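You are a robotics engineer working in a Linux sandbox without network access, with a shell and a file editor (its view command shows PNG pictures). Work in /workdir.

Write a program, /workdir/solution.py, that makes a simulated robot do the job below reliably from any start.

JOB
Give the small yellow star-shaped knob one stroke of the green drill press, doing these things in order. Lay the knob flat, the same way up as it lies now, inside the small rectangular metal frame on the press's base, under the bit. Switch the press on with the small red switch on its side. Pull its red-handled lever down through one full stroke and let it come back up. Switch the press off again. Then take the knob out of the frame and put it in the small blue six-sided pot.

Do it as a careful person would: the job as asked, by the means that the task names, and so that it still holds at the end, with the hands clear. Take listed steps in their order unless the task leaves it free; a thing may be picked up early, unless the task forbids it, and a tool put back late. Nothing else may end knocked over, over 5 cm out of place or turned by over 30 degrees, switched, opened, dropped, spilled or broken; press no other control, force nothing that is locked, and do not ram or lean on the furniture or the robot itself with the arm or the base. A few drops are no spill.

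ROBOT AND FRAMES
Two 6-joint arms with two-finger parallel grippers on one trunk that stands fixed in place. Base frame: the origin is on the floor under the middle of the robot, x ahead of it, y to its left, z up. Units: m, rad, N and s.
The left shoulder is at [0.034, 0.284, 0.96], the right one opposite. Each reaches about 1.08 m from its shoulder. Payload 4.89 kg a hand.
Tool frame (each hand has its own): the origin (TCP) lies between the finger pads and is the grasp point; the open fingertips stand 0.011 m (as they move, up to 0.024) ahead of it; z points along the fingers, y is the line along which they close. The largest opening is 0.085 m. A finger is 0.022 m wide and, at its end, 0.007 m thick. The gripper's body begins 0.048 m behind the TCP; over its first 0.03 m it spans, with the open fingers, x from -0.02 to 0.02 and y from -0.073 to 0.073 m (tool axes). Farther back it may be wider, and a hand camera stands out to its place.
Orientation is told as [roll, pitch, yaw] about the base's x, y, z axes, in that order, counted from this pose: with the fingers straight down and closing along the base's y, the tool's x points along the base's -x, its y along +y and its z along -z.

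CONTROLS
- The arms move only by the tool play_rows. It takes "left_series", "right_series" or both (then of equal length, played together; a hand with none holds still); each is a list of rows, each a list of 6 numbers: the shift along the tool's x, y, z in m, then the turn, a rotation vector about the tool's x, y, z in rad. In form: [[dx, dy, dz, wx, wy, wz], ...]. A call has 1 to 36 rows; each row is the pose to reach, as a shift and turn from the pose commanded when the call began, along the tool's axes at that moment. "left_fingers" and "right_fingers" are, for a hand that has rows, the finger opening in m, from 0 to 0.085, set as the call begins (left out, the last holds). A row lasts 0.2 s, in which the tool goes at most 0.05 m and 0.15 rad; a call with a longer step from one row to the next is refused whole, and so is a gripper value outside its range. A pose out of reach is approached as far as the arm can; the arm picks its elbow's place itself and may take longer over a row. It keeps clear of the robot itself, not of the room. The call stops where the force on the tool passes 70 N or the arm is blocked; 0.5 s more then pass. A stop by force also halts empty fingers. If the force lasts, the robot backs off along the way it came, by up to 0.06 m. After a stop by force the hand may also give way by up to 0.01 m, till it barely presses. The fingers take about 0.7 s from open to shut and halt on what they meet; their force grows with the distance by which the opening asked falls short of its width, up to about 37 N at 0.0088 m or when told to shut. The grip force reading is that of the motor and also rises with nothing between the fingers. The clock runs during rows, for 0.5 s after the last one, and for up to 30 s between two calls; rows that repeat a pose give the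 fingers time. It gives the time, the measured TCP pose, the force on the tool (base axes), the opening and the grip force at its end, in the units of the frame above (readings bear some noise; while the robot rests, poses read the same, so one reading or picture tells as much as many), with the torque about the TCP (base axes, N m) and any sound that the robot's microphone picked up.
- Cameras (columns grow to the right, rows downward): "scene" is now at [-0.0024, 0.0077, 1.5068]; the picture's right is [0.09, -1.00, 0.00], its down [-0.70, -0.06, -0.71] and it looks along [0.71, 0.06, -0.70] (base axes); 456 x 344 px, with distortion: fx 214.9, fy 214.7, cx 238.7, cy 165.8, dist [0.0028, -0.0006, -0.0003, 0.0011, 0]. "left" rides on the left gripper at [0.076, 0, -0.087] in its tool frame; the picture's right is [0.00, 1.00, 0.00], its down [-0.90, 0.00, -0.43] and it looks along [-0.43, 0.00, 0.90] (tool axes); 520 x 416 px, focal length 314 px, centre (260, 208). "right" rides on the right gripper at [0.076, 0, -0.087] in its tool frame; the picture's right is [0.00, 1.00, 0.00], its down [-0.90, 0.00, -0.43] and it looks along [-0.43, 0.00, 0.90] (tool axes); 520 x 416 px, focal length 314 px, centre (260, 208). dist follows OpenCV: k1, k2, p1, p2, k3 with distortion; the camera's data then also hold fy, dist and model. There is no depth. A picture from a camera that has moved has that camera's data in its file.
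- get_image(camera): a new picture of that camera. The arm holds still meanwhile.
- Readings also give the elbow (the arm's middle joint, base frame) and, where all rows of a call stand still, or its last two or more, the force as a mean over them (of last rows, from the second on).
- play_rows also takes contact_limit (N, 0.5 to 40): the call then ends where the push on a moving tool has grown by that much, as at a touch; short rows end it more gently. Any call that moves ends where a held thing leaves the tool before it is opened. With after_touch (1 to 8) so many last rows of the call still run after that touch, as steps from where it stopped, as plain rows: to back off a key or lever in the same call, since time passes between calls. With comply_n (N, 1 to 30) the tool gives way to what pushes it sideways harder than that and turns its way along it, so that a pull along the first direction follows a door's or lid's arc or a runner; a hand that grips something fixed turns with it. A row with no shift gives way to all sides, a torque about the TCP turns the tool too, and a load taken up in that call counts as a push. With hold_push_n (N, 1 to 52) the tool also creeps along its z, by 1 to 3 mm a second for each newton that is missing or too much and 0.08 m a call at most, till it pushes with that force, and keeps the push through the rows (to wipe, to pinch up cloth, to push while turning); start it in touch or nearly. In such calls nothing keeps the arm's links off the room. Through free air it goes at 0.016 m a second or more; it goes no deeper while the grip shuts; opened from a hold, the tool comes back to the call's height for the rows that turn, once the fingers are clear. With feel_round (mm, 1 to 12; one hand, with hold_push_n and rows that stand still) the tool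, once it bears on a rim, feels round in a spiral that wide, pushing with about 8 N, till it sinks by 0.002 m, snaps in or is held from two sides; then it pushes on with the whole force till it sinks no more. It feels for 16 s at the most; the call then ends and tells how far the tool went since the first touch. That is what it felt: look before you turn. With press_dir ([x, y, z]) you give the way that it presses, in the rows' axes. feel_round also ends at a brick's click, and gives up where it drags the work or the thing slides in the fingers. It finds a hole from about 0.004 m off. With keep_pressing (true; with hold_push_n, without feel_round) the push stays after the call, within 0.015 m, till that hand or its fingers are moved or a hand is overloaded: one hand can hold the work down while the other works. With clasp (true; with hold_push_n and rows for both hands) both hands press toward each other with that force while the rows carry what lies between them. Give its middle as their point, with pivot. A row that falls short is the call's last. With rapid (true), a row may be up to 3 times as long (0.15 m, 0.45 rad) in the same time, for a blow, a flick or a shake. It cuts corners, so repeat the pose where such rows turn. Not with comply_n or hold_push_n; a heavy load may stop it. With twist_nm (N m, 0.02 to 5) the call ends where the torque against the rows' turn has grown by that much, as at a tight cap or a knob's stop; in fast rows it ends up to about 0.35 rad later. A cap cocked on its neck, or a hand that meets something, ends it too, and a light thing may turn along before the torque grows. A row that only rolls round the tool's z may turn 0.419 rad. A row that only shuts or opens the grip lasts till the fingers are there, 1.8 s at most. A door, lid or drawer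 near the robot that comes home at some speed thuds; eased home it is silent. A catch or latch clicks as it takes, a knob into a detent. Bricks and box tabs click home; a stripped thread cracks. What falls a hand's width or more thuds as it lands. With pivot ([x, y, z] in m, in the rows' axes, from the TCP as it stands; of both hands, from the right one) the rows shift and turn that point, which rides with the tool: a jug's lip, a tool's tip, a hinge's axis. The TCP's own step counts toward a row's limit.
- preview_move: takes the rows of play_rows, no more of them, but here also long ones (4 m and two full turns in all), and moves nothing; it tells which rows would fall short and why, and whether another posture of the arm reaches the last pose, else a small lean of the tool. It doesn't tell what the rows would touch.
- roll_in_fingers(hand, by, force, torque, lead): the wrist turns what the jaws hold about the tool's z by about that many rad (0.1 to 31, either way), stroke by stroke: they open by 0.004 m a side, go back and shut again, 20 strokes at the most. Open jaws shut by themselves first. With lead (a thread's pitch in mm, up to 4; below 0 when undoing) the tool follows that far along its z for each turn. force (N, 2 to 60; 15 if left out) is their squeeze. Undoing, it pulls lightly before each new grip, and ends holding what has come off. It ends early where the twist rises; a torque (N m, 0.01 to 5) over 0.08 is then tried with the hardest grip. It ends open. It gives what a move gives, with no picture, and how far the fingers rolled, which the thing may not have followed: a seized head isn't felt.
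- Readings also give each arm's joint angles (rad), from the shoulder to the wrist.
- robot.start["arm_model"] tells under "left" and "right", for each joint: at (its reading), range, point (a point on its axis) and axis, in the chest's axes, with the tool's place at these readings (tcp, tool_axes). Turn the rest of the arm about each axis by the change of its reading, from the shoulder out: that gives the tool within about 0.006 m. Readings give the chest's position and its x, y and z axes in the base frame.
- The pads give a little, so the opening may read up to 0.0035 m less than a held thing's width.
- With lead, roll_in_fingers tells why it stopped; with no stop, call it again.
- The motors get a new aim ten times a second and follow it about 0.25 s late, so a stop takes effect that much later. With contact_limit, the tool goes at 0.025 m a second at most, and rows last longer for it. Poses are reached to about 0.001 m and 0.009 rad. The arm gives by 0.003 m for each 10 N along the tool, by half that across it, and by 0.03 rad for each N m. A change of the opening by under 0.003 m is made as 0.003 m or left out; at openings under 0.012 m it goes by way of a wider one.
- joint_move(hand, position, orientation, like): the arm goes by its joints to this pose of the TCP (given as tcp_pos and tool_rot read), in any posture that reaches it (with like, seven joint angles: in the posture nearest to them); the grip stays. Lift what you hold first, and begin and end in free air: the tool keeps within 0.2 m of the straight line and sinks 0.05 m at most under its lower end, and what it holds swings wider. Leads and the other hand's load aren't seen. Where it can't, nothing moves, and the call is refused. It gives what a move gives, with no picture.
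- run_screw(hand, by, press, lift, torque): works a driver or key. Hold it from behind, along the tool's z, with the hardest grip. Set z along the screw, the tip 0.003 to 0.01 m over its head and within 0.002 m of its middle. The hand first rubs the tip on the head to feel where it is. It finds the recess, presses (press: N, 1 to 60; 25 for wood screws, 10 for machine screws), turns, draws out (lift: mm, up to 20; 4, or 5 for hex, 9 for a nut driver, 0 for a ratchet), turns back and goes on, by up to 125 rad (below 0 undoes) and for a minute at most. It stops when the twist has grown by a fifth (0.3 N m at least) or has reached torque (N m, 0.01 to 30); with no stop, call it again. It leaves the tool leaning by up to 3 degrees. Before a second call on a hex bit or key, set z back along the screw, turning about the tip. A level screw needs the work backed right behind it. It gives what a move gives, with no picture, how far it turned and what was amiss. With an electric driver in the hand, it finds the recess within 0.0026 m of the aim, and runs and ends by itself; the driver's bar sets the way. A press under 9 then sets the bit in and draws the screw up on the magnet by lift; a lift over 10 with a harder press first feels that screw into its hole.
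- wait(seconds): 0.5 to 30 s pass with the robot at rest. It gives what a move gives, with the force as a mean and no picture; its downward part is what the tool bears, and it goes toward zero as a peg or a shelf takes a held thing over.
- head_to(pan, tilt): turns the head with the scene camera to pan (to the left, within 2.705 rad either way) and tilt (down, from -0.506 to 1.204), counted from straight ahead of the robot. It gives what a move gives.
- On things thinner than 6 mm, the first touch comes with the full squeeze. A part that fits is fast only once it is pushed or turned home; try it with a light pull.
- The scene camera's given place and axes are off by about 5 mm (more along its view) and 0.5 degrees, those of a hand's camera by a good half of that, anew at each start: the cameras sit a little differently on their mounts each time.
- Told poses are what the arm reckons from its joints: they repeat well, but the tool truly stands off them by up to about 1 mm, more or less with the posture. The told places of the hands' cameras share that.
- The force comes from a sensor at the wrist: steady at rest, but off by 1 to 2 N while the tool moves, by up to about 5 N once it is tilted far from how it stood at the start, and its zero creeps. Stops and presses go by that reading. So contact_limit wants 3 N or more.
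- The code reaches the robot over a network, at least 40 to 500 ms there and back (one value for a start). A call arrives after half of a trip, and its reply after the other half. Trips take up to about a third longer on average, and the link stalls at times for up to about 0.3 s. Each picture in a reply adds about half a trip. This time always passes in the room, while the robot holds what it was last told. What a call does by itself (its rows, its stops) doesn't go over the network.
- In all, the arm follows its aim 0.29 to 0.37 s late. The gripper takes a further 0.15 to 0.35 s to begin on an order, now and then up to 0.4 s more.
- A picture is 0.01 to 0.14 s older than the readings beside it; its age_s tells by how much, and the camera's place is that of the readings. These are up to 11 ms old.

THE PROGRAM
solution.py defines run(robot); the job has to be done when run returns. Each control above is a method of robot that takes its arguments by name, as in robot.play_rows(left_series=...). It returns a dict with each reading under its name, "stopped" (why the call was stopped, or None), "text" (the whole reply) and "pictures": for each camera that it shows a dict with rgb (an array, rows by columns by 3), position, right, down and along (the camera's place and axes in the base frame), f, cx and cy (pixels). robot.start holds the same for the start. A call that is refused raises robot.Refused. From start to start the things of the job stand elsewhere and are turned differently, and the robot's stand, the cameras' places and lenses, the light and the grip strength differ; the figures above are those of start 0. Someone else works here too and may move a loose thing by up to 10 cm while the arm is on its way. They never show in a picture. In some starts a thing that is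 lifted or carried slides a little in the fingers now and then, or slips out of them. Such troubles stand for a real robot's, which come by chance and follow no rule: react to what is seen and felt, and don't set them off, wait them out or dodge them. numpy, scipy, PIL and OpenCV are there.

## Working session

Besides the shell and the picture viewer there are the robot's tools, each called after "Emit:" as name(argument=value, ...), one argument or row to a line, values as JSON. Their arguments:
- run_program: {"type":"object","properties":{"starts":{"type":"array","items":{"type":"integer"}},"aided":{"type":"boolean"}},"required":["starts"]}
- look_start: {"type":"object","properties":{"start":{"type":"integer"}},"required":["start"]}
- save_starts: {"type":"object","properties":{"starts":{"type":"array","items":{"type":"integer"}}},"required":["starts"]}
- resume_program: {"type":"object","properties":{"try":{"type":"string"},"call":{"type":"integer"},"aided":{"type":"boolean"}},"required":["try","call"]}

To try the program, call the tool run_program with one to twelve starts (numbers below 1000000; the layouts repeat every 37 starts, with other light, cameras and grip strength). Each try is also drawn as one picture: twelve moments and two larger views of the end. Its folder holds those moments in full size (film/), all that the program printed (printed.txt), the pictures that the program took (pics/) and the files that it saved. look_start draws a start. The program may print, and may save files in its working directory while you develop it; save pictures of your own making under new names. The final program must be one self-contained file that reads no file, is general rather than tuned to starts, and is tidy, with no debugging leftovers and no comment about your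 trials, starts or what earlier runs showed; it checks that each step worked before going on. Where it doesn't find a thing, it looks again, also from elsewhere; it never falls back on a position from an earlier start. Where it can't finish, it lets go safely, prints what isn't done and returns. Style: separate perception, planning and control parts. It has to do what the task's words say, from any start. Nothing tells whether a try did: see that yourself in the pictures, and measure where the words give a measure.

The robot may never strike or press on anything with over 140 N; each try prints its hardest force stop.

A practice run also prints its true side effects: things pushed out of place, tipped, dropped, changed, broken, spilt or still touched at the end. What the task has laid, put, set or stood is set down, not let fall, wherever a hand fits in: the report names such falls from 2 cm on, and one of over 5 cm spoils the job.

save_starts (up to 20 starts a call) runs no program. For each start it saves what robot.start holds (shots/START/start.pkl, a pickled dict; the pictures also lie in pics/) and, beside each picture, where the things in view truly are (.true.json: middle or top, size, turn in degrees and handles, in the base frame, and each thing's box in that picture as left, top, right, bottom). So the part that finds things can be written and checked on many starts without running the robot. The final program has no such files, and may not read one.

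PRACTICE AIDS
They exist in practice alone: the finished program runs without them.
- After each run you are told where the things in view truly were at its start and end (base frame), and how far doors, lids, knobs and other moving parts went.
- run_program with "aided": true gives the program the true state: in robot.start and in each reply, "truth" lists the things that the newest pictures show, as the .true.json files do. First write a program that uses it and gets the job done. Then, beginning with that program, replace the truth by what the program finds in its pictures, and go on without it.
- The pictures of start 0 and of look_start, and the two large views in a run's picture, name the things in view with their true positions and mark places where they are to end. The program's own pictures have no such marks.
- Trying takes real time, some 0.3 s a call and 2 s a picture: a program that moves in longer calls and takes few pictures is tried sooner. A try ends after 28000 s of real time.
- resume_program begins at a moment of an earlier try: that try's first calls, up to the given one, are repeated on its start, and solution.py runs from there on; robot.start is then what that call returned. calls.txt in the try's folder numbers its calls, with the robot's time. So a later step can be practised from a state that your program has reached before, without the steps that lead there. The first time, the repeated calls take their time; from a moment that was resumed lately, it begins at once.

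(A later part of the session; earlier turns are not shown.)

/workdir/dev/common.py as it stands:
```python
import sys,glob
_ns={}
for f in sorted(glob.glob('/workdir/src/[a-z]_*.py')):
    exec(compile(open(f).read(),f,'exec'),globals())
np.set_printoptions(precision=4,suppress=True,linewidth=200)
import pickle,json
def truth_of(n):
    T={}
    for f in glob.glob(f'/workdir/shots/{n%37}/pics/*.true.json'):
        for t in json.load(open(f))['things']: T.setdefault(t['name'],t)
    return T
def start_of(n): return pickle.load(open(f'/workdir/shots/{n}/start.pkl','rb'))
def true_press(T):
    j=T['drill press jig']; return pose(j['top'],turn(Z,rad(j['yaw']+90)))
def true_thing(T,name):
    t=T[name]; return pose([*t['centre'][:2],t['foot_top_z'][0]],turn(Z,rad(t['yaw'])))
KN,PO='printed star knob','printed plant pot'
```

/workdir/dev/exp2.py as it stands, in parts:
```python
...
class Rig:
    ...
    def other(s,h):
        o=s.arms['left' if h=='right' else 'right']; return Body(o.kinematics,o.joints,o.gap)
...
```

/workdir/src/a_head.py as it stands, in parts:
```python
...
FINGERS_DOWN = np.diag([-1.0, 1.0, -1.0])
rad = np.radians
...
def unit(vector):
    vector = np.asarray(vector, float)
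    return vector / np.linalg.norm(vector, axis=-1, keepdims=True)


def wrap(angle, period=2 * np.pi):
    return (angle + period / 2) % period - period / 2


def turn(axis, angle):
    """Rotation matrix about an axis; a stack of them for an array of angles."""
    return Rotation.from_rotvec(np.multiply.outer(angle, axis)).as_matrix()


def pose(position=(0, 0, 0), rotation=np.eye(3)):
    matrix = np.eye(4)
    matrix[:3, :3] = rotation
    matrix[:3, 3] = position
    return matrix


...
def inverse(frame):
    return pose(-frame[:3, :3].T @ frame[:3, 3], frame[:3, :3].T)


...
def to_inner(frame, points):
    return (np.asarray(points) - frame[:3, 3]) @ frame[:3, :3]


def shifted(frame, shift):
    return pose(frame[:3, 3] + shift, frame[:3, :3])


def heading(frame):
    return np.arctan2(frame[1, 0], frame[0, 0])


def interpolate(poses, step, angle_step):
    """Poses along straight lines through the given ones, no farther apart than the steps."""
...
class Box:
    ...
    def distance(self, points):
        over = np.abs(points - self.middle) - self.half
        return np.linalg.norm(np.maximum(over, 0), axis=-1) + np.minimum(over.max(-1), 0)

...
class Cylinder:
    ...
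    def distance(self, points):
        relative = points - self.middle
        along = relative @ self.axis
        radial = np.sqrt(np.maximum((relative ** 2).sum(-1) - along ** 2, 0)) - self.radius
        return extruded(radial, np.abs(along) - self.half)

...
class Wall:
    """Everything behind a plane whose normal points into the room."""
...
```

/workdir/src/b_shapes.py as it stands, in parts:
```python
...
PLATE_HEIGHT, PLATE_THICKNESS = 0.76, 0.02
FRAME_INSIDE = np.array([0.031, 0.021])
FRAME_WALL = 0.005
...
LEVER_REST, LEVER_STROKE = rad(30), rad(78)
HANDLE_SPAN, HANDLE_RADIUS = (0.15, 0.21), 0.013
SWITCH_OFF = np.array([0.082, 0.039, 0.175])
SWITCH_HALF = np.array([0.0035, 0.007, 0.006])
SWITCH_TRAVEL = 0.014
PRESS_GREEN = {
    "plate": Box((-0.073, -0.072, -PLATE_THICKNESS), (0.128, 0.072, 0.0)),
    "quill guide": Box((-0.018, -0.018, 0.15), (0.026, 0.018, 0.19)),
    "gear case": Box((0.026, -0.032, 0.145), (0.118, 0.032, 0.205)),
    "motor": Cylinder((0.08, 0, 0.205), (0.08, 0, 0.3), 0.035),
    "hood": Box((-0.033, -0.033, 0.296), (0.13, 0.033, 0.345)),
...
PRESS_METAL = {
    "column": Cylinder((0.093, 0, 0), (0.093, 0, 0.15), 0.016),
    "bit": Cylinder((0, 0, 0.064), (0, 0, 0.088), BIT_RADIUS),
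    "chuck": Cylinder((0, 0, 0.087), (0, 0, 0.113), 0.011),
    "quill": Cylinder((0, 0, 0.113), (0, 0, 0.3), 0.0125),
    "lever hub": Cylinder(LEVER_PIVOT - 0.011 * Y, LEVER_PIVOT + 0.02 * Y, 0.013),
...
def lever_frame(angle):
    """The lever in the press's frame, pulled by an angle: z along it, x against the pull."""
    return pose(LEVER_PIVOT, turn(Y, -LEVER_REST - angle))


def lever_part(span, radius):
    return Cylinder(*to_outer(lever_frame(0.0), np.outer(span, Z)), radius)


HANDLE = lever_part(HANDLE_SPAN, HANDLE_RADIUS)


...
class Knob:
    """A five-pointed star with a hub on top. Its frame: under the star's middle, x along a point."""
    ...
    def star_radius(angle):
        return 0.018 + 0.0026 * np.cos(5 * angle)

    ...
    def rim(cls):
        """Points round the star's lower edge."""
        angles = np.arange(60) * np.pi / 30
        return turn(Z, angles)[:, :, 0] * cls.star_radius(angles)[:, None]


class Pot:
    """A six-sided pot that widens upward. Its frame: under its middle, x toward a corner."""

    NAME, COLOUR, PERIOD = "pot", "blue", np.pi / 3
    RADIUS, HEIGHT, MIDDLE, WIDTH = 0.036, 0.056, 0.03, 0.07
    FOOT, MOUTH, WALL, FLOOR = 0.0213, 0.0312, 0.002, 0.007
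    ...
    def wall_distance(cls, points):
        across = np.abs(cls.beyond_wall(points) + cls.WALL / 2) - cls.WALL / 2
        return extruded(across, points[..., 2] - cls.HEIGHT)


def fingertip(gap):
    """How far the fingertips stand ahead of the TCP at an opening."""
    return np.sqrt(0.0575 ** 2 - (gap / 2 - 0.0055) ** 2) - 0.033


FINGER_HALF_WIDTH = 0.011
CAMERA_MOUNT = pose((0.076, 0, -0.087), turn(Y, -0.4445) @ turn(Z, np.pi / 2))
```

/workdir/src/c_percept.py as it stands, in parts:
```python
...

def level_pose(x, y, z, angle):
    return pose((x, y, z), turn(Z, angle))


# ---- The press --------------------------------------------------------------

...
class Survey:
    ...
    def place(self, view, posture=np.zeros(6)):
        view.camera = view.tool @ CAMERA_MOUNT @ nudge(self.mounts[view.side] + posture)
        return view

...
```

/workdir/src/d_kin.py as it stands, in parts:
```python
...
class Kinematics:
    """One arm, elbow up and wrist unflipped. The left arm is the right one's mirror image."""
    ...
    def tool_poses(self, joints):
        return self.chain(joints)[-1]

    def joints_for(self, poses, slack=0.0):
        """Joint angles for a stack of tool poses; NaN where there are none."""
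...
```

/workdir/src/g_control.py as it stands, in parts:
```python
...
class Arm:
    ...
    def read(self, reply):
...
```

```bash
cd /workdir && cat > src/e_plan.py <<'E'


def hand_spheres(gap, held=None):
    """Spheres (x, y, z, radius) in the tool's frame that cover the hand and a knob held at a pose in it."""
    tip, half = fingertip(gap), gap / 2
    finger = [(x, half + 0.0035, tip - back, 0.0045)
              for x in (-0.007, 0, 0.007) for back in (0.004, 0.012, 0.021, 0.032)]
    finger += [(0, half + 0.008, tip - back, 0.007) for back in (0.012, 0.023, 0.034)]
    finger += [(x, half + 0.01, tip - 0.048, 0.008) for x in (-0.012, 0.012)]
    finger += [(x, 0.6 * half + 0.012, tip - 0.062, 0.009) for x in (-0.011, 0.011)]
    finger += [(0, half + 0.022, tip - 0.053, 0.014), (0, half / 2 + 0.041, -0.05, 0.016),
               (0, 0.052 + 0.15 * half, -0.07, 0.017), (0, 0.022, -0.068, 0.022), (0, 0.025, -0.092, 0.021),
               (-0.044, 0.008, -0.097, 0.013), (-0.044, 0.008, -0.115, 0.013)]
    body = [(0, 0, -0.068, 0.022), (0, 0, -0.122, 0.041), (0, 0, -0.15, 0.041),
            (0.054, 0, -0.12, 0.012), (0.081, 0, -0.102, 0.019)]
    spheres = np.array(finger + [(x, -y, z, r) for x, y, z, r in finger] + body)
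    return spheres if held is None else np.vstack([placed(held, Knob.spheres()), spheres])


def spheres_along(start, end, count, radius):
    parts = np.linspace(0, 1, count)[None, :, None]
    centres = start[:, None] * (1 - parts) + end[:, None] * parts
    return np.concatenate([centres, np.full(centres.shape[:2] + (1,), radius)], -1)


class Body:
    """The spheres of one arm for rows of joint angles; the links' ones include a margin."""

    def __init__(self, kinematics, joints, hand):
        shoulder, elbow, wrist1, wrist2, wrist3, side, tools = kinematics.chain(joints)
        inner, along = 0.138 * side, tools[:, :3, 2]
        self.upper = np.hstack([
            spheres_along(shoulder + inner, elbow + inner, 7, 0.068),
            spheres_along(shoulder, shoulder - 0.1 * Z, 2, 0.07),
            spheres_along(elbow + 0.02 * side, elbow + 0.15 * side, 3, 0.068)])
        self.lower = np.hstack([
            spheres_along(0.85 * elbow + 0.15 * wrist1, wrist1, 7, 0.052),
            spheres_along(wrist1 - 0.018 * side, wrist2, 5, 0.05),
            spheres_along(wrist2 + 0.12 * (wrist2 - wrist3), wrist3, 4, 0.05),
            spheres_along(wrist3 - 0.018 * along, wrist3 + 0.075 * along, 4, 0.05)])
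        self.hand = placed(tools, hand)
        self.hand_hull = placed(tools, np.array([(0, 0, -0.015, 0.075), (0, 0, -0.09, 0.075),
                                                 (0.081, 0, -0.102, 0.029)]))

    def coarse(self):
        return np.hstack([self.upper, self.lower, self.hand_hull])


def sphere_gaps(first, second):
    """Least gap between two sets of spheres, for each row."""
    a, b = first[..., :3], second[..., :3]
    squares = (a ** 2).sum(-1)[:, :, None] + (b ** 2).sum(-1)[:, None] - 2 * a @ b.transpose(0, 2, 1)
    gaps = np.sqrt(np.maximum(squares, 0)) - first[:, :, None, 3] - second[:, None, :, 3]
    return gaps.min((1, 2))


def shape_gaps(shape, spheres):
    """Least gap between a shape and a set of spheres, for each row."""
    return (shape.distance(spheres[..., :3]) - spheres[..., 3]).min(-1)


class Workspace:
    """What the arms must keep off: the press, the loose things, the room round them, the robot."""

    ROOMY = 0.06
    TRUNK = [Box((-0.13, -0.57, 0.0), (0.185, 0.57, 0.8)),
             Cylinder((-0.045, 0, 0.8), (-0.045, 0, 1.45), 0.035),
             Box((-0.14, -0.09, 1.42), (0.05, 0.09, 1.64))]
    SURROUNDINGS = {
        "bench": Box((-0.19, -3.0, -0.8), (0.6, 0.25, -PLATE_THICKNESS)),
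        "back of the bench": Box((0.23, -3.0, -0.1), (0.6, 0.25, 0.06)),
        "machines to the right": Box((-0.06, -3.0, -0.1), (0.6, -0.30, 0.10)),
        "tall parts to the right": Box((0.02, -3.0, -0.1), (0.6, -0.31, 0.2)),
        "shelves to the left": Box((0.18, 0.32, -0.8), (0.6, 3.0, 0.27)),
        "wall": Wall((0.47, 0, 0), -X),
        "roof slope": Wall((0.5, 0, 0.4), (-0.615, 0, -0.789)),
    }
    PRESS_PARTS = dict(PRESS_GREEN, **PRESS_METAL, rod=ROD, handle=HANDLE,
                       switch=Box(SWITCH_OFF - SWITCH_HALF - SWITCH_TRAVEL * X, SWITCH_OFF + SWITCH_HALF))
    PRESS_HULL = Box((-0.17, -0.07, -PLATE_THICKNESS), (0.13, 0.07, 0.37))

    def __init__(self, press, doubt):
        self.press, self.doubt = press, doubt
        self.places = {}

    def shapes(self):
        feet = {thing: to_inner(self.press, place[:3, 3]) for thing, place in self.places.items()}
        loose = {thing.NAME: Cylinder(foot, foot + thing.HEIGHT * Z, thing.RADIUS) for thing, foot in feet.items()}
        return {**self.SURROUNDINGS, **loose}

    def gaps(self, spheres, ignore=()):
        """Gap between each sphere and the nearest thing, at most ROOMY."""
        points, radii = to_inner(self.press, spheres[..., :3]), spheres[..., 3]
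        nearest = np.min([shape.distance(points) for name, shape in self.shapes().items() if name not in ignore], 0)
        close = self.PRESS_HULL.distance(points) < radii + self.ROOMY
        near_press = points[close]
        parts = [shape.distance(near_press) for name, shape in self.PRESS_PARTS.items() if name not in ignore]
        nearest[close] = np.minimum(nearest[close], np.min(parts, 0))
        return np.minimum(nearest - radii, self.ROOMY) - self.doubt

    def clearance(self, body, ignore=(), other=None):
        """Least gaps round the hand and round the arm, for each row; only the hand may ignore things."""
        outer = np.hstack([body.lower, body.hand_hull])
        arm = [self.gaps(np.hstack([body.upper, body.lower])).min(1),
               *(shape_gaps(shape, outer) for shape in self.TRUNK),
               *(shape_gaps(shape, body.upper) for shape in self.TRUNK[1:]),
               sphere_gaps(outer[:, 7:], body.upper[:, :9]),
               sphere_gaps(body.hand_hull, body.lower[:, :7]) + 0.01]
        if other is not None:
            arm.append(sphere_gaps(body.coarse(), other.coarse()) - 0.02)
        return np.array([self.gaps(body.hand, ignore).min(1), np.min(arm, 0)])


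def shortfall(value, wanted):
    return np.clip(1 - value / wanted, 0, 1) ** 2


class Planner:
    """Rates poses and finds paths for one arm, clear of the workspace and of the other arm."""

    MARGIN = 0.02
    WEIGHTS = np.array([0.7, 0.7, 0.5, 0.3, 0.3, 0.12])
    BOWS = sorted(itertools.product((0, -0.05, -0.12, -0.22), (0, -0.08, 0.08), (0, 0.04, 0.1, 0.2)),
                  key=np.linalg.norm)

    def __init__(self, kinematics, workspace):
        self.kinematics, self.workspace = kinematics, workspace
        self.other = None
        self.random = np.random.default_rng(0)

    def clearance(self, joints, hand, ignore=()):
        return self.workspace.clearance(Body(self.kinematics, joints, hand), ignore, self.other)

    def costs(self, pose_lists, hand, ignore=(), need=0.002, wanted=0.015):
        """How tight each list of poses is; infinite if it is out of reach or a gap is under the need."""
        poses = np.array(pose_lists)
        joints = self.kinematics.joints_for(poses.reshape(-1, 4, 4)).reshape(*poses.shape[:2], 6)
        usable = np.abs(np.diff(joints, axis=1, prepend=joints[:, :1])).max((1, 2)) < 0.9
        costs = np.full(len(poses), np.inf)
        if usable.any():
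            gaps = self.clearance(joints[usable].reshape(-1, 6), hand, ignore)
            hand_gap, arm_gap = gaps.reshape(2, usable.sum(), -1).min(2)
            spare = self.kinematics.spare(joints[usable]).min(1)
            tightness = 3 * shortfall(hand_gap, wanted) + 4 * shortfall(arm_gap, 0.035) + 2 * shortfall(spare, 0.3)
            costs[usable] = np.where((hand_gap > need) & (arm_gap > 0.003), tightness, np.inf)
        return costs

    def passable(self, poses, hand, ignore=(), need=0.001):
        """Whether the straight lines through poses are free."""
        return np.isfinite(self.costs([interpolate(poses, 0.006, 0.06)], hand, ignore, need)[0])

    def effort(self, first, second):
        return np.linalg.norm((first - second) * self.WEIGHTS, axis=-1)

    def line(self, first, second):
        count = int(self.effort(first, second) / 0.012) + 2
        return np.linspace(first, second, count)

    def transit(self, start, goal, hand):
        """Tool poses along a free way from joint angles to a tool pose, or None."""
        ends = np.array([start, self.kinematics.joints_for(goal[None], 0.03)[0]])
        if np.isnan(ends).any():
            return None
        at_ends = self.clearance(ends, hand).min(0) - 0.002

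        def free(joints):
            reached = self.kinematics.joints_for(self.kinematics.tool_poses(joints), 0.04)
            eased = at_ends + 0.1 * self.effort(joints[:, None], ends)
            enough = self.clearance(joints, hand).min(0) >= np.minimum(self.MARGIN, eased.min(1))
            return enough & (np.abs(reached - joints).max(1) < 0.01)

        way = self.bowed(ends, free)
        if way is None:
            way = self.roundabout(ends, free)
        return None if way is None else [*self.kinematics.tool_poses(way[1:-1]), goal]

    def bowed(self, ends, free):
        """Joint angles along the straight line between the ends, or along the least bow that is free."""
        straight = interpolate(self.kinematics.tool_poses(ends), 0.012, 0.06)
        swell = np.sin(np.linspace(0, np.pi, len(straight)))
        for bow in self.BOWS if len(straight) > 6 else self.BOWS[:1]:
            poses = straight.copy()
            poses[:, :3, 3] += np.outer(swell, self.workspace.press[:3, :3] @ bow)
            way = self.kinematics.joints_for(poses, 0.04)
            if np.abs(np.diff(way, axis=0)).max() < 0.15 and free(way[::5]).all() and free(way).all():
                return way
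        return None

    def roundabout(self, ends, free):
        """Joint angles along a way of straight lines in joint space."""
        def joined(first, second):
            return free(self.line(first, second)).all()

        corners = list(ends) if joined(*ends) else self.search(*ends, free)
        if corners is None:
            return None
        for _ in range(60):
            corners = self.shortened(corners, joined)
        return np.vstack([self.line(a, b) for a, b in zip(corners[:-1], corners[1:])])

    def search(self, start, goal, free):
        """Grow a tree from each end until the two meet."""
        low = np.maximum(np.minimum(start, goal) - 0.7, self.kinematics.low)
        high = np.minimum(np.maximum(start, goal) + 0.7, self.kinematics.high)

        def grow(tree, target, reach):
            branch = min(tree, key=lambda b: self.effort(b[-1], target))
            way = self.line(branch[-1], target)[:reach]
            good = int(np.argmin(np.r_[free(way), False]))
            if good > 2 or good == len(way):
                tree.append(branch + [way[good - 1]])
                return tree[-1]
            return branch

        trees = [[start]], [[goal]]
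        for attempt in range(500):
            tip = grow(trees[attempt % 2], self.random.uniform(low, high), 20)
            met = grow(trees[1 - attempt % 2], tip[-1], None)
            if np.allclose(met[-1], tip[-1]):
                return (met + tip[-2::-1]) if attempt % 2 else (tip + met[-2::-1])
        return None

    def shortened(self, corners, joined):
        """Try to cut across between two random places of a path."""
        if len(corners) < 3:
            return corners
        i, j = np.sort(self.random.choice(len(corners) - 1, 2, replace=False))
        if joined(corners[i], corners[j + 1]):
            return corners[:i + 1] + corners[j + 1:]
        a, b = (corners[k] + self.random.random() * (corners[k + 1] - corners[k]) for k in (i, j))
        return corners[:i + 1] + [a, b] + corners[j + 1:] if joined(a, b) else corners
E
python - <<'E'
def sub(f,a,b):
    s=open(f).read(); assert s.count(a)==1,(f,a,s.count(a)); open(f,'w').write(s.replace(a,b)) 
sub('src/a_head.py','''def shifted(frame, shift):''','''def placed(frames, spheres):
    """Spheres (x, y, z, radius) of a frame in the outer one; a set for each of a stack of frames."""
    centres = spheres[:, :3] @ np.swapaxes(frames[..., :3, :3], -1, -2) + frames[..., None, :3, 3]
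    return np.concatenate([centres, np.broadcast_to(spheres[:, 3:], centres[..., :1].shape)], -1)


def level_pose(x, y, z, angle):
    return pose((x, y, z), turn(Z, angle))


def shifted(frame, shift):''')
sub('src/c_percept.py','''def level_pose(x, y, z, angle):
    return pose((x, y, z), turn(Z, angle))


''','')
sub('src/b_shapes.py','''HANDLE = lever_part(HANDLE_SPAN, HANDLE_RADIUS)
''','''ROD, HANDLE = lever_part((0, HANDLE_SPAN[0]), 0.006), lever_part(HANDLE_SPAN, HANDLE_RADIUS)
''')
sub('src/b_shapes.py','''        return turn(Z, angles)[:, :, 0] * cls.star_radius(angles)[:, None]
''','''        return turn(Z, angles)[:, :, 0] * cls.star_radius(angles)[:, None]

    @classmethod
    def spheres(cls):
        radius = cls.STAR_HEIGHT / 2
        ring = [(*(unit(point) * (np.linalg.norm(point) - radius) + radius * Z), radius) for point in cls.rim()[::6]]
        return np.array(ring + [(0, 0, cls.HEIGHT - cls.HUB_RADIUS, cls.HUB_RADIUS)])
''')
E
cat > src/f_moves.py <<'E'


# ---- Manoeuvres -------------------------------------------------------------

Plan = collections.namedtuple("Plan", "cost poses")
NO_PLAN = Plan(np.inf, None)

WIDE_GAP, NARROW_GAP, HUB_GAP, POT_GAP = 0.04, 0.03, 2 * Knob.HUB_RADIUS, 0.021
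SWITCH_GAP, LEVER_GAP = 0.017, 0.034
GRIP_HEIGHT = Knob.STAR_HEIGHT + 0.0025
HOVER_HEIGHT, HOP_HEIGHT = 0.025, FRAME_WALL + 0.004
SEAT_HEADINGS = rad([-15, 15])
LANDING_X = -0.0065


def ranked(costs, pose_lists, count=4):
    """The cheapest few as plans."""
    return [Plan(costs[i], pose_lists[i]) for i in np.argsort(costs)[:count] if np.isfinite(costs[i])]


def cheapest(plans):
    return min(plans, key=lambda plan: plan.cost, default=NO_PLAN)


def backed(tool, distance):
    return tool @ pose(-distance * Z)


def leaning(azimuth, tilt):
    """Tool axes with the fingers pointing down and toward the azimuth, the camera underneath."""
    return turn(Z, azimuth) @ turn(Y, -tilt) @ FINGERS_DOWN


def parking(planner, side):
    """Poses at the robot's side, out of the other arm's way."""
    sign = 1 if side == "left" else -1
    options = np.array(list(itertools.product((0.15, 0.25, 0.35), (0.45, 0.55, 0.65), (1.05, 1.15))))
    poses = [[pose((x, sign * y, z), FINGERS_DOWN)] for x, y, z in options]
    return ranked(planner.costs(poses, hand_spheres(0.085), need=0.02, wanted=0.04) + options @ (2, -2, 0), poses)


def viewing(target, distance, azimuth, slant, roll):
    """The tool pose whose camera looks at a target along an azimuth, slanted from straight down."""
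    rotation = leaning(azimuth, slant) @ turn(Z, np.pi / 2 + roll)
    return pose(target - distance * rotation[:, 2], rotation) @ inverse(CAMERA_MOUNT)


def viewpoints(planner, joints, target, distance, slant, azimuth=None, radius=0.025):
    """Tool poses with a free sight of a target, close to a slant and an azimuth in the press's frame."""
    workspace = planner.workspace
    options = np.array(list(itertools.product((distance, 1.25 * distance), rad(np.arange(-120, 121, 15)),
                                              slant + rad([-12, 0, 12, 24]), rad([-45, 0, 45]))))
    tools = np.array([viewing(target, far, heading(workspace.press) + bearing, lean, roll)
                      for far, bearing, lean, roll in options])
    effort = planner.effort(planner.kinematics.joints_for(tools), joints)
    liking = np.abs(options - (distance, azimuth or 0, slant, 0)) @ (5, 0.1 if azimuth is None else 2, 2, 0.3) + effort
    chosen = np.argsort(liking)[:250]
    tools = tools[chosen]
    sight = spheres_along(target + 0.04 * unit((tools @ CAMERA_MOUNT)[:, :3, 3] - target),
                          (tools @ CAMERA_MOUNT)[:, :3, 3], 12, 0.0)
    open_sight = workspace.gaps(sight, ("bench", "plate", "bit", "knob", *hidden_by_itself(workspace, target)))
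    hidden = shortfall(open_sight.min(1) + workspace.doubt, radius)
    costs = planner.costs(tools[:, None], hand_spheres(0.085), need=0.012, wanted=0.03)
    return ranked(costs + liking[chosen] + 8 * hidden, tools[:, None])


def hidden_by_itself(workspace, target):
    return [thing.NAME for thing, place in workspace.places.items()
            if np.linalg.norm((place[:3, 3] - target)[:2]) < thing.RADIUS]


def hub_grip(foot, azimuth, tilt):
    """The tool pose that holds an upright knob by its hub, the fingers' lowest corners just over the star."""
    rotation = leaning(azimuth, tilt)
    behind = FINGER_HALF_WIDTH * max(0, 1 - tilt / rad(40)) * turn(Z, azimuth)[:, 0]
    return pose(foot + GRIP_HEIGHT * Z - behind - rotation @ (FINGER_HALF_WIDTH, 0, fingertip(HUB_GAP)), rotation)


def in_frame(press, knob):
    return (np.abs(to_inner(press, knob[:3, 3])[:2]) < FRAME_INSIDE).all()


def under_chuck(press, knob):
    return np.linalg.norm(to_inner(press, knob[:3, 3])[:2]) < 0.05


def way_down(press, knob, grip):
    """Hover, hop and grip poses for taking or leaving the knob: from above, or level under the chuck."""
    back = unit(grip[:3, 2] * (-1, -1, 0) + 1e-9 * X) * (0.045 if under_chuck(press, knob) else 0.015)
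    rise = press[2, 3] + HOVER_HEIGHT - min(knob[2, 3], press[2, 3])
    return [shifted(grip, back + rise * Z), shifted(grip, 0.1 * back + HOP_HEIGHT * Z), grip]


def pick_gap(press, knob):
    return NARROW_GAP if under_chuck(press, knob) else WIDE_GAP


def pick_costs(planner, knob, azimuths, tilt):
    press = planner.workspace.press
    ways = [way_down(press, knob, hub_grip(knob[:3, 3], azimuth, tilt)) for azimuth in azimuths]
    return planner.costs(ways, hand_spheres(pick_gap(press, knob)), ("knob",), wanted=0.012), ways


def seat_pose(angle):
    """The knob in the press's frame, against the frame's front wall, so that the bit passes the hub."""
    rim = Knob.rim() @ turn(Z, angle).T
    return level_pose(-FRAME_INSIDE[0] - rim[:, 0].min(), -(rim[:, 1].min() + rim[:, 1].max()) / 2, 0, angle)


def seating_way(press, held, angle):
    """Hover, hop, landing and seat poses of the tool that lay a held knob in the frame at a heading."""
    seat = seat_pose(angle)
    landing = press @ shifted(seat, (LANDING_X - seat[0, 3]) * X)
    return [*way_down(press, landing, landing @ inverse(held)), press @ seat @ inverse(held)]


def seatings(planner, held):
    """Ways to lay a held knob in the frame, the best first."""
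    press = planner.workspace.press
    angles = [angle + k * Knob.PERIOD for angle in SEAT_HEADINGS for k in range(5)]
    options = list(itertools.product(angles, rad([0, -4, 4])))
    ways = [seating_way(press, held, angle + error) for angle, error in options]
    askew = [abs(heading(inverse(press) @ way[0] @ pose(rotation=FINGERS_DOWN))) + 6 * abs(error)
             for way, (_, error) in zip(ways, options)]
    return ranked(planner.costs(ways, hand_spheres(NARROW_GAP), ("knob",), wanted=0.008) + askew, ways)


def picks_for_frame(planner, knob):
    """Ways to take the knob so that it can be laid in the frame as it is held, the best first."""
    press = planner.workspace.press
    costs, ways = [], []
    for tilt, angle in itertools.product(rad([42, 46, 50, 55]), SEAT_HEADINGS):
        bearings = rad(np.arange(-60, 61, 10))
        helds = [inverse(hub_grip(np.zeros(3), bearing, tilt)) @ level_pose(0, 0, 0, angle) for bearing in bearings]
        laying = planner.costs([seating_way(press, held, angle) for held in helds], hand_spheres(NARROW_GAP),
                               ("knob",), need=0.003, wanted=0.008) + np.abs(bearings)
        for index in np.argsort(laying)[:7]:
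            turns = wrap(heading(knob) - heading(press) - angle + np.arange(5) * Knob.PERIOD)
            taking, pick_ways = pick_costs(planner, knob, heading(press) + bearings[index] + turns, tilt)
            costs.extend(laying[index] + taking + 0.3 * np.abs(turns))
            ways.extend(pick_ways)
    return ranked(costs, ways)


def pot_way(pot, held, azimuth, tilt, ahead):
    """Hover and end poses of the tool that put a held knob on the pot's floor."""
    rotation = leaning(azimuth, tilt)
    turned = rotation @ held[:3, :3]
    lowest = (Knob.rim() @ turned.T)[:, 2].min()
    star = pot[:3, 3] + ahead * turn(Z, azimuth)[:, 0] + (Pot.FLOOR - lowest) * Z
    foot = star - Knob.STAR_HEIGHT / 2 * turned[:, 2] * (1, 1, 0)
    end = pose(foot, turned) @ inverse(held)
    return [shifted(end, (Pot.HEIGHT - Pot.FLOOR + 0.015) * Z), end]


def pottings(planner, pot, held):
    """Ways to put a held knob in the pot, the best first."""
    options = np.array(list(itertools.product(rad(np.arange(-180, 180, 15)), rad([10, 15, 20, 25, 30]), [0.0])))
    ways = np.array([pot_way(pot, held, *option) for option in options])
    hand = hand_spheres(POT_GAP)
    spheres = placed(inverse(pot) @ ways[:, 1], hand)
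    room = (Pot.wall_distance(spheres[..., :3]) - spheres[..., 3]).min(1)
    knob_tilts = np.arccos(np.clip((ways[:, 1] @ held)[:, 2, 2], -1, 1))
    costs = planner.costs(ways, hand, ("knob", "pot")) + 4 * shortfall(room, 0.006) + 4 * knob_tilts ** 2
    return costs, ways, room


def switch_ways(planner):
    """Standoff and straddle poses at the middle of the switch's travel, the best first."""
    press = planner.workspace.press
    ways, liking = [], []
    for swing, tilt, flip in itertools.product(rad([0, -12, 12, -24, 24]), rad(np.arange(30, 91, 10)), (0, np.pi)):
        rotation = leaning(swing - np.pi / 2, tilt)
        corner = SWITCH_OFF + (-SWITCH_TRAVEL / 2, -0.0035 + 0.012 * abs(np.sin(swing)),
                               0.008 * (np.sin(tilt) - np.cos(tilt)))
        middle = press @ pose(corner - rotation @ (-FINGER_HALF_WIDTH, 0, fingertip(SWITCH_GAP)),
                              rotation @ turn(Z, flip))
        ways.append([backed(middle, 0.05), middle,
                     *(shifted(middle, sign * 0.022 * press[:3, 0]) for sign in (-1, 1))])
        liking.append(3 * abs(swing) + 0.5 * abs(tilt - rad(65)))
    return ranked(planner.costs(ways, hand_spheres(SWITCH_GAP), ("switch",), 0.001, 0.003) + liking, ways)


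class LeverPath:
    """Tool poses that cage the handle through the stroke; swing is about the lever, lean toward its pivot."""

    ANGLES = np.linspace(0, LEVER_STROKE + rad(7), 11)
    SWINGS, LEANS = rad(np.arange(-45, 61, 15)), rad(np.arange(-45, 91, 15))
    FROM_THE_SIDE = np.array([[0, 1, 0], [0, 0, 1], [1, 0, 0]])
    GRIP_RADIUS = 0.195

    def __init__(self, press, flip, stances):
        self.press, self.flip, self.stances = press, flip, np.array(stances)

    @classmethod
    def on_lever(cls, angle, swing, lean, flip):
        rotation = turn(Z, swing) @ turn(X, -lean) @ cls.FROM_THE_SIDE @ turn(Z, flip)
        depth = 0.008 + 0.008 * min(1.0, angle / LEVER_STROKE)
        return backed(pose(cls.GRIP_RADIUS * Z, rotation), fingertip(LEVER_GAP) - depth)

    def at(self, angle):
        swing, lean = (np.interp(angle, self.ANGLES, column) for column in self.stances.T)
        return self.press @ lever_frame(angle) @ self.on_lever(angle, swing, lean, self.flip)

    def between(self, first, last):
        return [self.at(angle) for angle in np.linspace(first, last, 41)[1:]]

    def standoff(self):
        return backed(self.at(0.0), 0.06)

    def angle_of(self, tool):
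        angles = np.linspace(0, self.ANGLES[-1], 171)
        return min(angles, key=lambda angle: np.linalg.norm(self.at(angle)[:3, 3] - tool[:3, 3]))

    @classmethod
    def best(cls, planner, flip):
        """The cheapest sequence of stances, stage by stage."""
        press, hand = planner.workspace.press, hand_spheres(LEVER_GAP)
        stances = np.array(list(itertools.product(cls.SWINGS, cls.LEANS)))
        change = np.abs(stances[:, None] - stances)
        steps = np.where(change.max(-1) < rad(16), 2 * (change ** 2).sum(-1) + 0.3 * change.sum(-1), np.inf)
        liking = 0.4 * stances[:, 0] ** 2 + 0.2 * (stances[:, 1] - rad(30)) ** 2
        totals, choices, previous = None, [], None
        for angle in cls.ANGLES:
            local = np.array([cls.on_lever(angle, *stance, flip) for stance in stances])
            at_rest = placed(lever_frame(0.0) @ local, hand)
            fits = np.minimum(shape_gaps(ROD, at_rest) - 0.006, shape_gaps(HANDLE, at_rest)) > 0.001
            tools = press @ lever_frame(angle) @ local
            joints = planner.kinematics.joints_for(tools)
            costs = np.where(fits, planner.costs(tools[:, None], hand, ("handle", "rod"), 0.003, 0.012), np.inf)
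            if totals is None:
                totals = planner.costs(backed(tools, 0.06)[:, None], hand, need=0.01, wanted=0.025)
            else:
                smooth = np.abs(joints[:, None] - previous).max(-1) < 0.6
                through = np.where(smooth, steps + totals, np.inf)
                choices.append(through.argmin(1))
                totals = through.min(1)
            totals, previous = totals + costs + liking, joints
        chain = [totals.argmin()]
        for choice in reversed(choices):
            chain.insert(0, choice[chain[0]])
        path = cls(press, flip, stances[chain])
        way = [path.standoff(), path.at(0.0), *path.between(0.0, cls.ANGLES[-1])]
        if not np.isfinite(totals.min()) or not planner.passable(way, hand, ("handle", "rod")):
            return NO_PLAN
        return Plan(totals.min(), path)
E
cat > dev/t_plan.py <<'E'
from common import *
import time
def setup(n):
    s=start_of(n);T=truth_of(n);P=true_press(T);W=Workspace(P,0.0)
    K=true_thing(T,KN);O=true_thing(T,PO)@level_pose(0,0,0,rad(30)); W.places={Knob:K,Pot:O}
    pl={h:Planner(Kinematics(s,h),W) for h in('left','right')}
    pk={h:parking(pl[h],h)[0] for h in pl}
    q={h:pl[h].kinematics.joints_for(np.array(pk[h].poses))[0] for h in pl}
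    for h,o in(('left','right'),('right','left')): pl[h].other=Body(pl[o].kinematics,q[o],hand_spheres(0.085))
    return s,P,W,K,O,pl,pk,q
def azt(P,G):
    z=P[:3,:3].T@G[:3,2]; return '%4d/%2d'%(round(np.degrees(np.arctan2(z[1],z[0]))),round(np.degrees(np.arccos(-z[2]))))
if __name__=='__main__':
  for n in map(int,sys.argv[1:]) if sys.argv[1:] else range(37):
    s,P,W,K,O,pl,pk,q=setup(n); print(n,[pk[h].poses[0][:3,3] for h in pl])
    for h in pl:
        t=time.time(); W.places[Knob]=K; p=cheapest(picks_for_frame(pl[h],K)); out='   %5s pick %5.2f '%(h,p.cost)
        if p.poses is not None:
            held=inverse(p.poses[-1])@K; z=cheapest(seatings(pl[h],held)); out+=azt(P,p.poses[-1])+' seat %.2f '%z.cost+azt(P,z.poses[-1])
        else: out+=' '*25
        t1=time.time(); W.places[Knob]=P@seat_pose(rad(15))
        w=cheapest(switch_ways(pl[h])); out+=' | sw %5.2f '%w.cost+(azt(P,w.poses[1]) if w.poses else ' '*7)
        t2=time.time()
        l=cheapest([LeverPath.best(pl[h],f) for f in(0,np.pi)]); out+=' | lev %5.2f '%l.cost
        if l.poses: out+='%d '%l.poses.flip+' '.join('%d,%d'%tuple(np.round(np.degrees(x))) for x in l.poses.stances[::2])
        print(out,' t %.1f %.1f %.1f'%(t1-t,t2-t1,time.time()-t2),flush=True)
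E
cd dev && python t_plan.py
```

```text
0 [array([0.15, 0.65, 1.05]), array([ 0.15, -0.65,  1.15])]
    left pick  2.13   12/55 seat 0.70  -40/55 | sw  0.31  -90/30 | lev  4.86 0 -15,75 15,75 30,60 45,45 45,45 60,30  t 0.2 0.0 0.2
   right pick  0.05   10/42 seat 0.00    0/42 | sw  2.45  -90/60 | lev  1.21 0 0,15 0,0 0,0 0,0 0,0 15,0  t 0.2 0.0 0.3
1 [array([0.15, 0.65, 1.15]), array([ 0.15, -0.65,  1.15])]
    left pick  0.02    3/50 seat 0.00    0/50 | sw  0.13  -90/50 | lev  7.81 0 30,75 60,60 60,30 45,15 45,15 45,0  t 0.2 0.0 0.2
   right pick  0.02    3/42 seat 0.00    0/42 | sw   inf         | lev  1.65 3 0,45 0,45 0,45 15,45 30,30 45,30  t 0.2 0.0 0.3
2 [array([0.15, 0.65, 1.05]), array([ 0.15, -0.65,  1.15])]
    left pick  1.30    9/50 seat 0.39    0/50 | sw  0.31  -90/30 | lev  4.85 0 -15,75 15,75 30,60 45,45 45,45 60,30  t 0.2 0.0 0.2
   right pick  0.05    9/50 seat 0.00    0/50 | sw  2.45  -90/60 | lev  1.21 0 0,15 0,0 0,0 0,0 0,0 15,0  t 0.2 0.0 0.3
3 [array([0.15, 0.65, 1.15]), array([ 0.15, -0.65,  1.15])]
    left pick  0.33  -38/42 seat 0.17  -10/42 | sw  0.31  -90/30 | lev  6.25 0 -15,90 15,75 45,60 60,45 60,30 60,15  t 0.2 0.0 0.2
   right pick  0.23   44/50 seat 0.00    0/50 | sw  2.54  -66/60 | lev  1.37 0 0,30 15,30 15,15 15,0 15,0 15,0  t 0.2 0.0 0.3
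4 [array([0.15, 0.65, 1.15]), array([ 0.15, -0.65,  1.15])]
    left pick   inf                           | sw  0.13  -90/50 | lev   inf   t 0.2 0.0 0.2
   right pick  0.91   17/50 seat 0.04    0/50 | sw  0.35  -90/30 | lev  3.55 0 0,45 15,45 30,15 30,-15 30,-15 30,-30  t 0.2 0.0 0.3Traceback (most recent call last):
  File "/workdir/dev/t_plan.py", line 15, in <module>
    s,P,W,K,O,pl,pk,q=setup(n); print(n,[pk[h].poses[0][:3,3] for h in pl])
                      ~~~~~^^^
  File "/workdir/dev/t_plan.py", line 7, in setup
    pk={h:parking(pl[h],h)[0] for h in pl}
          ~~~~~~~~~~~~~~~~^^^
IndexError: list index out of range
```

```bash
cd /workdir && sed -i 's/itertools.product((0.15, 0.25, 0.35), (0.45, 0.55, 0.65), (1.05, 1.15))/itertools.product((0.05, 0.15, 0.25, 0.35), (0.4, 0.5, 0.6), (0.95, 1.05, 1.15))/' src/f_moves.py && cd dev && python t_plan.py
```

```text
0 [array([0.15, 0.6 , 1.05]), array([ 0.15, -0.6 ,  1.15])]
    left pick  2.13   12/55 seat 0.70  -40/55 | sw  0.31  -90/30 | lev  5.64 0 0,90 30,60 30,60 45,45 45,45 60,30  t 0.3 0.0 0.2
   right pick  0.05   10/42 seat 0.00    0/42 | sw  4.55 -102/30 | lev  1.21 0 0,15 0,0 0,0 0,0 0,0 15,0  t 0.2 0.0 0.3
1 [array([0.15, 0.6 , 1.15]), array([ 0.15, -0.6 ,  1.15])]
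    left pick  0.02    3/50 seat 0.00    0/50 | sw  0.13  -90/50 | lev 11.35 0 30,75 60,45 60,30 45,15 60,0 60,0  t 0.2 0.0 0.2
   right pick  0.02    3/42 seat 0.00    0/42 | sw   inf         | lev  1.65 3 0,45 0,45 0,45 15,45 30,30 45,30  t 0.3 0.0 0.3
2 [array([0.15, 0.6 , 1.05]), array([ 0.25, -0.6 ,  1.05])]
    left pick  1.30    9/50 seat 0.39    0/50 | sw  0.31  -90/30 | lev  4.85 0 -15,75 15,75 30,60 45,45 45,45 60,30  t 0.2 0.0 0.2
   right pick  0.05    9/50 seat 0.00    0/50 | sw  4.56 -102/30 | lev  1.21 0 0,15 0,0 0,0 0,0 0,0 15,0  t 0.2 0.0 0.3
3 [array([0.15, 0.6 , 1.15]), array([ 0.15, -0.6 ,  1.15])]
    left pick  0.33  -38/42 seat 0.17  -10/42 | sw  0.31  -90/30 | lev  6.25 0 -15,90 15,75 45,60 60,45 60,30 60,15  t 0.2 0.0 0.2
   right pick  0.23   44/50 seat 0.00    0/50 | sw  2.54  -66/60 | lev  1.37 0 0,30 15,30 15,15 15,0 15,0 15,0  t 0.2 0.0 0.3
4 [array([0.15, 0.6 , 1.15]), array([ 0.15, -0.6 ,  1.15])]
    left pick   inf                           | sw  0.13  -90/50 | lev   inf   t 0.2 0.0 0.2
   right pick  0.91   17/50 seat 0.04    0/50 | sw  0.35  -90/30 | lev  3.55 0 0,45 15,45 30,15 30,-15 30,-15 30,-30  t 0.2 0.0 0.3
5 [array([0.15, 0.6 , 1.05]), array([ 0.15, -0.6 ,  1.15])]
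    left pick  4.45 -139/46 seat 0.07    0/46 | sw  0.31  -90/30 | lev   inf   t 0.2 0.0 0.1
   right pick  0.03    5/42 seat 0.00    0/42 | sw  2.24 -114/30 | lev  0.21 0 0,15 0,15 0,15 0,15 0,15 0,15  t 0.2 0.0 0.3
6 [array([0.15, 0.6 , 1.15]), array([ 0.15, -0.6 ,  1.15])]
    left pick  0.75  -55/46 seat 0.35  -20/46 | sw  0.31  -90/30 | lev   inf   t 0.2 0.0 0.1
   right pick  0.20    7/42 seat 0.16    0/42 | sw  1.77  -66/50 | lev  1.49 0 0,45 15,30 15,15 15,15 15,0 15,0  t 0.2 0.0 0.2
7 [array([0.15, 0.6 , 1.15]), array([ 0.15, -0.6 ,  1.15])]
    left pick  0.08  -15/42 seat 0.00    0/42 | sw  0.31  -90/30 | lev  4.28 0 -15,75 15,75 30,60 45,45 45,30 45,30  t 0.2 0.0 0.2
   right pick  0.08  -15/42 seat 0.00    0/42 | sw  2.94  -66/60 | lev  1.63 0 0,30 15,30 15,15 15,0 15,0 15,0  t 0.2 0.0 0.2
8 [array([0.15, 0.6 , 1.15]), array([ 0.15, -0.6 ,  1.15])]
    left pick  0.56  -28/42 seat 0.17   10/42 | sw  0.13  -90/50 | lev   inf   t 0.2 0.0 0.2
   right pick  0.12    4/42 seat 0.10    0/42 | sw  0.33  -90/30 | lev  3.73 0 0,45 15,45 30,30 30,0 30,-15 30,-15  t 0.2 0.0 0.3
9 [array([0.15, 0.6 , 1.15]), array([ 0.15, -0.6 ,  1.15])]
    left pick  0.13   18/42 seat 0.00    0/42 | sw  0.31  -90/30 | lev  6.25 0 -15,90 15,75 45,60 60,45 60,30 60,15  t 0.2 0.0 0.2
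   right pick  0.09   18/50 seat 0.00    0/50 | sw  2.54  -66/60 | lev  1.37 0 0,30 15,30 15,15 15,0 15,0 15,0  t 0.3 0.0 0.2
10 [array([0.15, 0.6 , 1.15]), array([ 0.15, -0.6 ,  1.15])]
    left pick  0.12  -23/42 seat 0.00    0/42 | sw  0.31  -90/30 | lev   inf   t 0.2 0.0 0.1
   right pick  0.10   19/46 seat 0.00    0/46 | sw  1.77  -66/50 | lev  1.49 0 0,45 15,30 15,15 15,15 15,0 15,0  t 0.2 0.0 0.2
11 [array([0.15, 0.6 , 1.15]), array([ 0.15, -0.6 ,  1.15])]
    left pick  0.18  -34/42 seat 0.00    0/42 | sw  0.31  -90/30 | lev   inf   t 0.2 0.0 0.1
   right pick  0.04    8/46 seat 0.00    0/46 | sw  0.78  -90/50 | lev  1.66 0 -15,45 15,45 15,30 15,30 15,15 15,15  t 0.2 0.0 0.2
12 [array([0.15, 0.6 , 1.15]), array([ 0.15, -0.6 ,  1.15])]
    left pick  0.13  -24/42 seat 0.00    0/42 | sw  0.31  -90/30 | lev   inf   t 0.2 0.0 0.2
   right pick  0.03    6/42 seat 0.00    0/42 | sw  1.80  -66/50 | lev  1.62 0 0,45 15,30 15,15 15,15 15,0 15,0  t 0.2 0.0 0.3
13 [array([0.15, 0.6 , 1.05]), array([ 0.15, -0.6 ,  1.15])]
    left pick  2.19 -167/50 seat 0.39  -10/50 | sw  0.31  -90/30 | lev  5.66 0 0,90 30,60 30,60 45,45 45,45 60,30  t 0.2 0.0 0.2
   right pick  0.07  -13/46 seat 0.00    0/46 | sw  4.55 -102/30 | lev  1.21 0 0,15 0,0 0,0 0,0 0,0 15,0  t 0.2 0.0 0.3
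14 [array([0.15, 0.6 , 1.15]), array([ 0.15, -0.6 ,  1.15])]
    left pick  0.29  -16/42 seat 0.19  -10/42 | sw  0.31  -90/30 | lev  6.25 0 -15,90 15,75 45,60 60,45 60,30 60,15  t 0.2 0.0 0.2
   right pick  0.20   -6/42 seat 0.16    0/42 | sw  2.54  -66/60 | lev  1.37 0 0,30 15,30 15,15 15,0 15,0 15,0  t 0.2 0.0 0.3
15 [array([0.15, 0.6 , 1.05]), array([ 0.15, -0.6 ,  1.15])]
    left pick  0.25  -47/42 seat 0.00    0/42 | sw  0.31  -90/30 | lev   inf   t 0.2 0.0 0.1
   right pick  0.13   25/50 seat 0.00    0/50 | sw  1.42  -90/50 | lev  0.45 0 0,30 0,15 0,15 0,15 0,15 0,15  t 0.3 0.0 0.3
16 [array([0.15, 0.6 , 1.15]), array([ 0.15, -0.6 ,  1.15])]
    left pick   inf                           | sw  0.13  -90/50 | lev   inf   t 0.2 0.0 0.3
   right pick   inf                           | sw  1.91 -114/40 | lev  5.38 0 0,45 30,30 45,15 45,-15 30,-30 30,-45  t 0.2 0.0 0.3
17 [array([0.15, 0.6 , 1.15]), array([ 0.15, -0.6 ,  1.15])]
    left pick   inf                           | sw  0.13  -90/50 | lev 11.34 0 30,75 60,45 60,30 45,15 60,0 60,0  t 0.2 0.0 0.2
   right pick  2.45   -3/55 seat 0.00    0/55 | sw   inf         | lev  1.65 0 0,45 0,45 0,45 15,45 30,30 45,30  t 0.2 0.0 0.3
18 [array([0.15, 0.6 , 1.15]), array([ 0.15, -0.6 ,  1.15])]
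    left pick  0.96   -1/50 seat 0.17   10/50 | sw  0.13  -90/50 | lev  5.08 0 0,75 30,60 45,30 45,15 45,15 45,0  t 0.2 0.0 0.2
   right pick  2.32  -11/46 seat 0.00    0/46 | sw   inf         | lev  1.01 0 0,45 0,45 0,45 0,45 15,30 30,30  t 0.2 0.0 0.3
19 [array([0.15, 0.6 , 1.15]), array([ 0.15, -0.6 ,  1.15])]
    left pick   inf                           | sw  0.31  -90/30 | lev  6.23 0 -15,90 15,75 45,60 60,45 60,30 60,15  t 0.2 0.0 0.2
   right pick   inf                           | sw  2.50  -66/60 | lev  1.65 0 0,45 15,30 15,15 15,0 15,0 15,0  t 0.2 0.0 0.2
20 [array([0.15, 0.6 , 1.05]), array([ 0.15, -0.6 ,  1.15])]
    left pick  1.91 -119/50 seat 0.52  -30/50 | sw  0.31  -90/30 | lev  4.99 0 0,75 30,60 30,45 45,30 45,30 45,30  t 0.2 0.0 0.2
   right pick  0.07   13/42 seat 0.00    0/42 | sw   inf         | lev  1.07 0 0,0 0,0 0,0 0,0 0,0 15,0  t 0.2 0.0 0.3
21 [array([0.15, 0.6 , 1.15]), array([ 0.15, -0.6 ,  1.15])]
    left pick   inf                           | sw  0.13  -90/50 | lev  5.07 0 0,75 30,60 45,30 45,15 45,15 45,0  t 0.1 0.0 0.2
   right pick  3.42    1/55 seat 0.00    0/55 | sw   inf         | lev  1.01 0 0,45 0,45 0,45 0,45 15,30 30,30  t 0.2 0.0 0.3
22 [array([0.15, 0.6 , 1.05]), array([ 0.15, -0.6 ,  1.15])]
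    left pick  1.15  -30/55 seat 0.62  -20/55 | sw  0.31  -90/30 | lev  5.67 0 0,90 30,60 30,60 45,45 45,45 60,30  t 0.2 0.0 0.2
   right pick  0.05  -10/42 seat 0.00    0/42 | sw  4.58 -102/30 | lev  1.21 0 0,15 0,0 0,0 0,0 0,0 15,0  t 0.2 0.0 0.3
23 [array([0.15, 0.6 , 1.15]), array([ 0.15, -0.6 ,  1.15])]
    left pick  0.16  -31/42 seat 0.00    0/42 | sw  0.31  -90/30 | lev  6.25 0 -15,90 15,75 45,60 60,45 60,30 60,15  t 0.2 0.0 0.2
   right pick  0.06   11/50 seat 0.00    0/50 | sw  2.55  -66/60 | lev  1.36 0 0,30 15,30 15,15 15,0 15,0 15,0  t 0.2 0.0 0.2
24 [array([0.15, 0.6 , 1.05]), array([ 0.15, -0.6 ,  1.15])]
    left pick  4.51 -139/46 seat 0.52  -30/46 | sw  0.31  -90/30 | lev   inf   t 0.2 0.0 0.2
   right pick  0.19  -37/50 seat 0.00    0/50 | sw  2.24 -114/30 | lev  0.21 0 0,15 0,15 0,15 0,15 0,15 0,15  t 0.2 0.0 0.3
25 [array([0.15, 0.6 , 1.15]), array([ 0.15, -0.6 ,  1.15])]
    left pick  4.72 -148/42 seat 0.51  -20/42 | sw  0.31  -90/30 | lev  4.31 0 -15,75 15,75 30,60 45,45 45,30 45,30  t 0.2 0.0 0.2
   right pick  0.29  -26/42 seat 0.16    0/42 | sw  2.94  -66/60 | lev  1.63 0 0,30 15,30 15,15 15,0 15,0 15,0  t 0.2 0.0 0.3
26 [array([0.15, 0.6 , 1.15]), array([ 0.15, -0.6 ,  1.15])]
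    left pick  0.28    3/42 seat 0.17  -10/42 | sw  0.31  -90/30 | lev  6.26 0 -15,90 15,75 45,60 60,45 60,30 60,15  t 0.2 0.0 0.2
   right pick  0.07   13/55 seat 0.00    0/55 | sw  2.55  -66/60 | lev  1.37 0 0,30 15,30 15,15 15,0 15,0 15,0  t 0.3 0.0 0.3
27 [array([0.15, 0.6 , 1.15]), array([ 0.15, -0.6 ,  1.15])]
    left pick   inf                           | sw  0.37  -90/40 | lev   inf   t 0.1 0.0 0.1
   right pick  1.11  -10/42 seat 0.90  -50/42 | sw  1.87 -114/30 | lev  0.43 0 0,15 0,15 0,15 0,15 0,15 15,15  t 0.2 0.0 0.3
28 [array([0.15, 0.6 , 1.15]), array([ 0.15, -0.6 ,  1.15])]
    left pick  0.00    0/55 seat 0.00    0/55 | sw  0.70  -78/60 | lev   inf   t 0.2 0.0 0.2
   right pick  0.00    0/46 seat 0.00    0/46 | sw   inf         | lev  1.32 0 0,45 0,45 0,45 0,45 15,45 45,45  t 0.2 0.0 0.3
29 [array([0.15, 0.6 , 1.05]), array([ 0.15, -0.6 ,  1.15])]
    left pick   inf                           | sw  0.31  -90/30 | lev  4.93 0 0,75 30,60 30,45 45,30 45,30 45,30  t 0.2 0.0 0.2
   right pick  0.40  -39/50 seat 0.17  -10/50 | sw   inf         | lev  1.06 0 0,0 0,0 0,0 0,0 0,0 15,0  t 0.2 0.0 0.3
30 [array([0.15, 0.6 , 1.15]), array([ 0.15, -0.6 ,  1.15])]
    left pick  0.26  -42/46 seat 0.04    0/46 | sw  0.31  -90/30 | lev  6.26 0 -15,90 15,75 45,60 60,45 60,30 60,15  t 0.2 0.0 0.2
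   right pick  0.06  -12/42 seat 0.00    0/42 | sw  2.54  -66/60 | lev  1.36 0 0,30 15,30 15,15 15,0 15,0 15,0  t 0.2 0.0 0.2
31 [array([0.15, 0.6 , 1.15]), array([ 0.15, -0.6 ,  1.15])]
    left pick   inf                           | sw  0.31  -90/30 | lev   inf   t 0.2 0.0 0.1
   right pick  1.58  -62/55 seat 0.35  -20/55 | sw  1.80  -66/50 | lev  1.61 0 0,45 15,30 15,15 15,15 15,0 15,0  t 0.2 0.0 0.2
32 [array([0.15, 0.6 , 1.15]), array([ 0.15, -0.6 ,  1.15])]
    left pick  0.25  -48/42 seat 0.00    0/42 | sw  0.31  -90/30 | lev  6.25 0 -15,90 15,75 45,60 60,45 60,30 60,15  t 0.2 0.0 0.2
   right pick  0.03   -6/50 seat 0.00    0/50 | sw  2.54  -66/60 | lev  1.37 0 0,30 15,30 15,15 15,0 15,0 15,0  t 0.2 0.0 0.2
33 [array([0.15, 0.6 , 1.15]), array([ 0.15, -0.6 ,  1.15])]
    left pick  0.80   -7/50 seat 0.35  -20/50 | sw  0.31  -90/30 | lev  6.26 0 -15,90 15,75 45,60 60,45 60,30 60,15  t 0.2 0.0 0.2
   right pick  0.09  -17/50 seat 0.00    0/50 | sw  2.55  -66/60 | lev  1.36 0 0,30 15,30 15,15 15,0 15,0 15,0  t 0.2 0.0 0.2
34 [array([0.15, 0.6 , 1.15]), array([ 0.15, -0.6 ,  1.15])]
    left pick   inf                           | sw  0.37  -90/40 | lev   inf   t 0.1 0.0 0.1
   right pick  0.99  -34/50 seat 0.90  -50/50 | sw  1.88 -114/30 | lev  0.20 0 0,15 0,15 0,15 0,15 0,15 0,15  t 0.2 0.0 0.3
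35 [array([0.15, 0.6 , 1.15]), array([ 0.15, -0.6 ,  1.15])]
    left pick  0.12  -14/50 seat 0.00    0/50 | sw  0.13  -90/50 | lev 11.60 0 30,75 60,45 60,15 45,0 15,15 45,0  t 0.2 0.0 0.2
   right pick  0.07  -14/50 seat 0.00    0/50 | sw  3.95  -78/30 | lev  2.02 0 0,45 0,45 0,45 15,45 30,30 30,15  t 0.2 0.0 0.3
36 [array([0.15, 0.6 , 1.15]), array([ 0.15, -0.6 ,  1.15])]
    left pick  1.99   -7/55 seat 1.13    0/55 | sw  0.31  -90/30 | lev  6.25 0 -15,90 15,75 45,60 60,45 60,30 60,15  t 0.2 0.0 0.2
   right pick  0.04   -7/42 seat 0.00    0/42 | sw  2.55  -66/60 | lev  1.37 0 0,30 15,30 15,15 15,0 15,0 15,0  t 0.2 0.0 0.2
```

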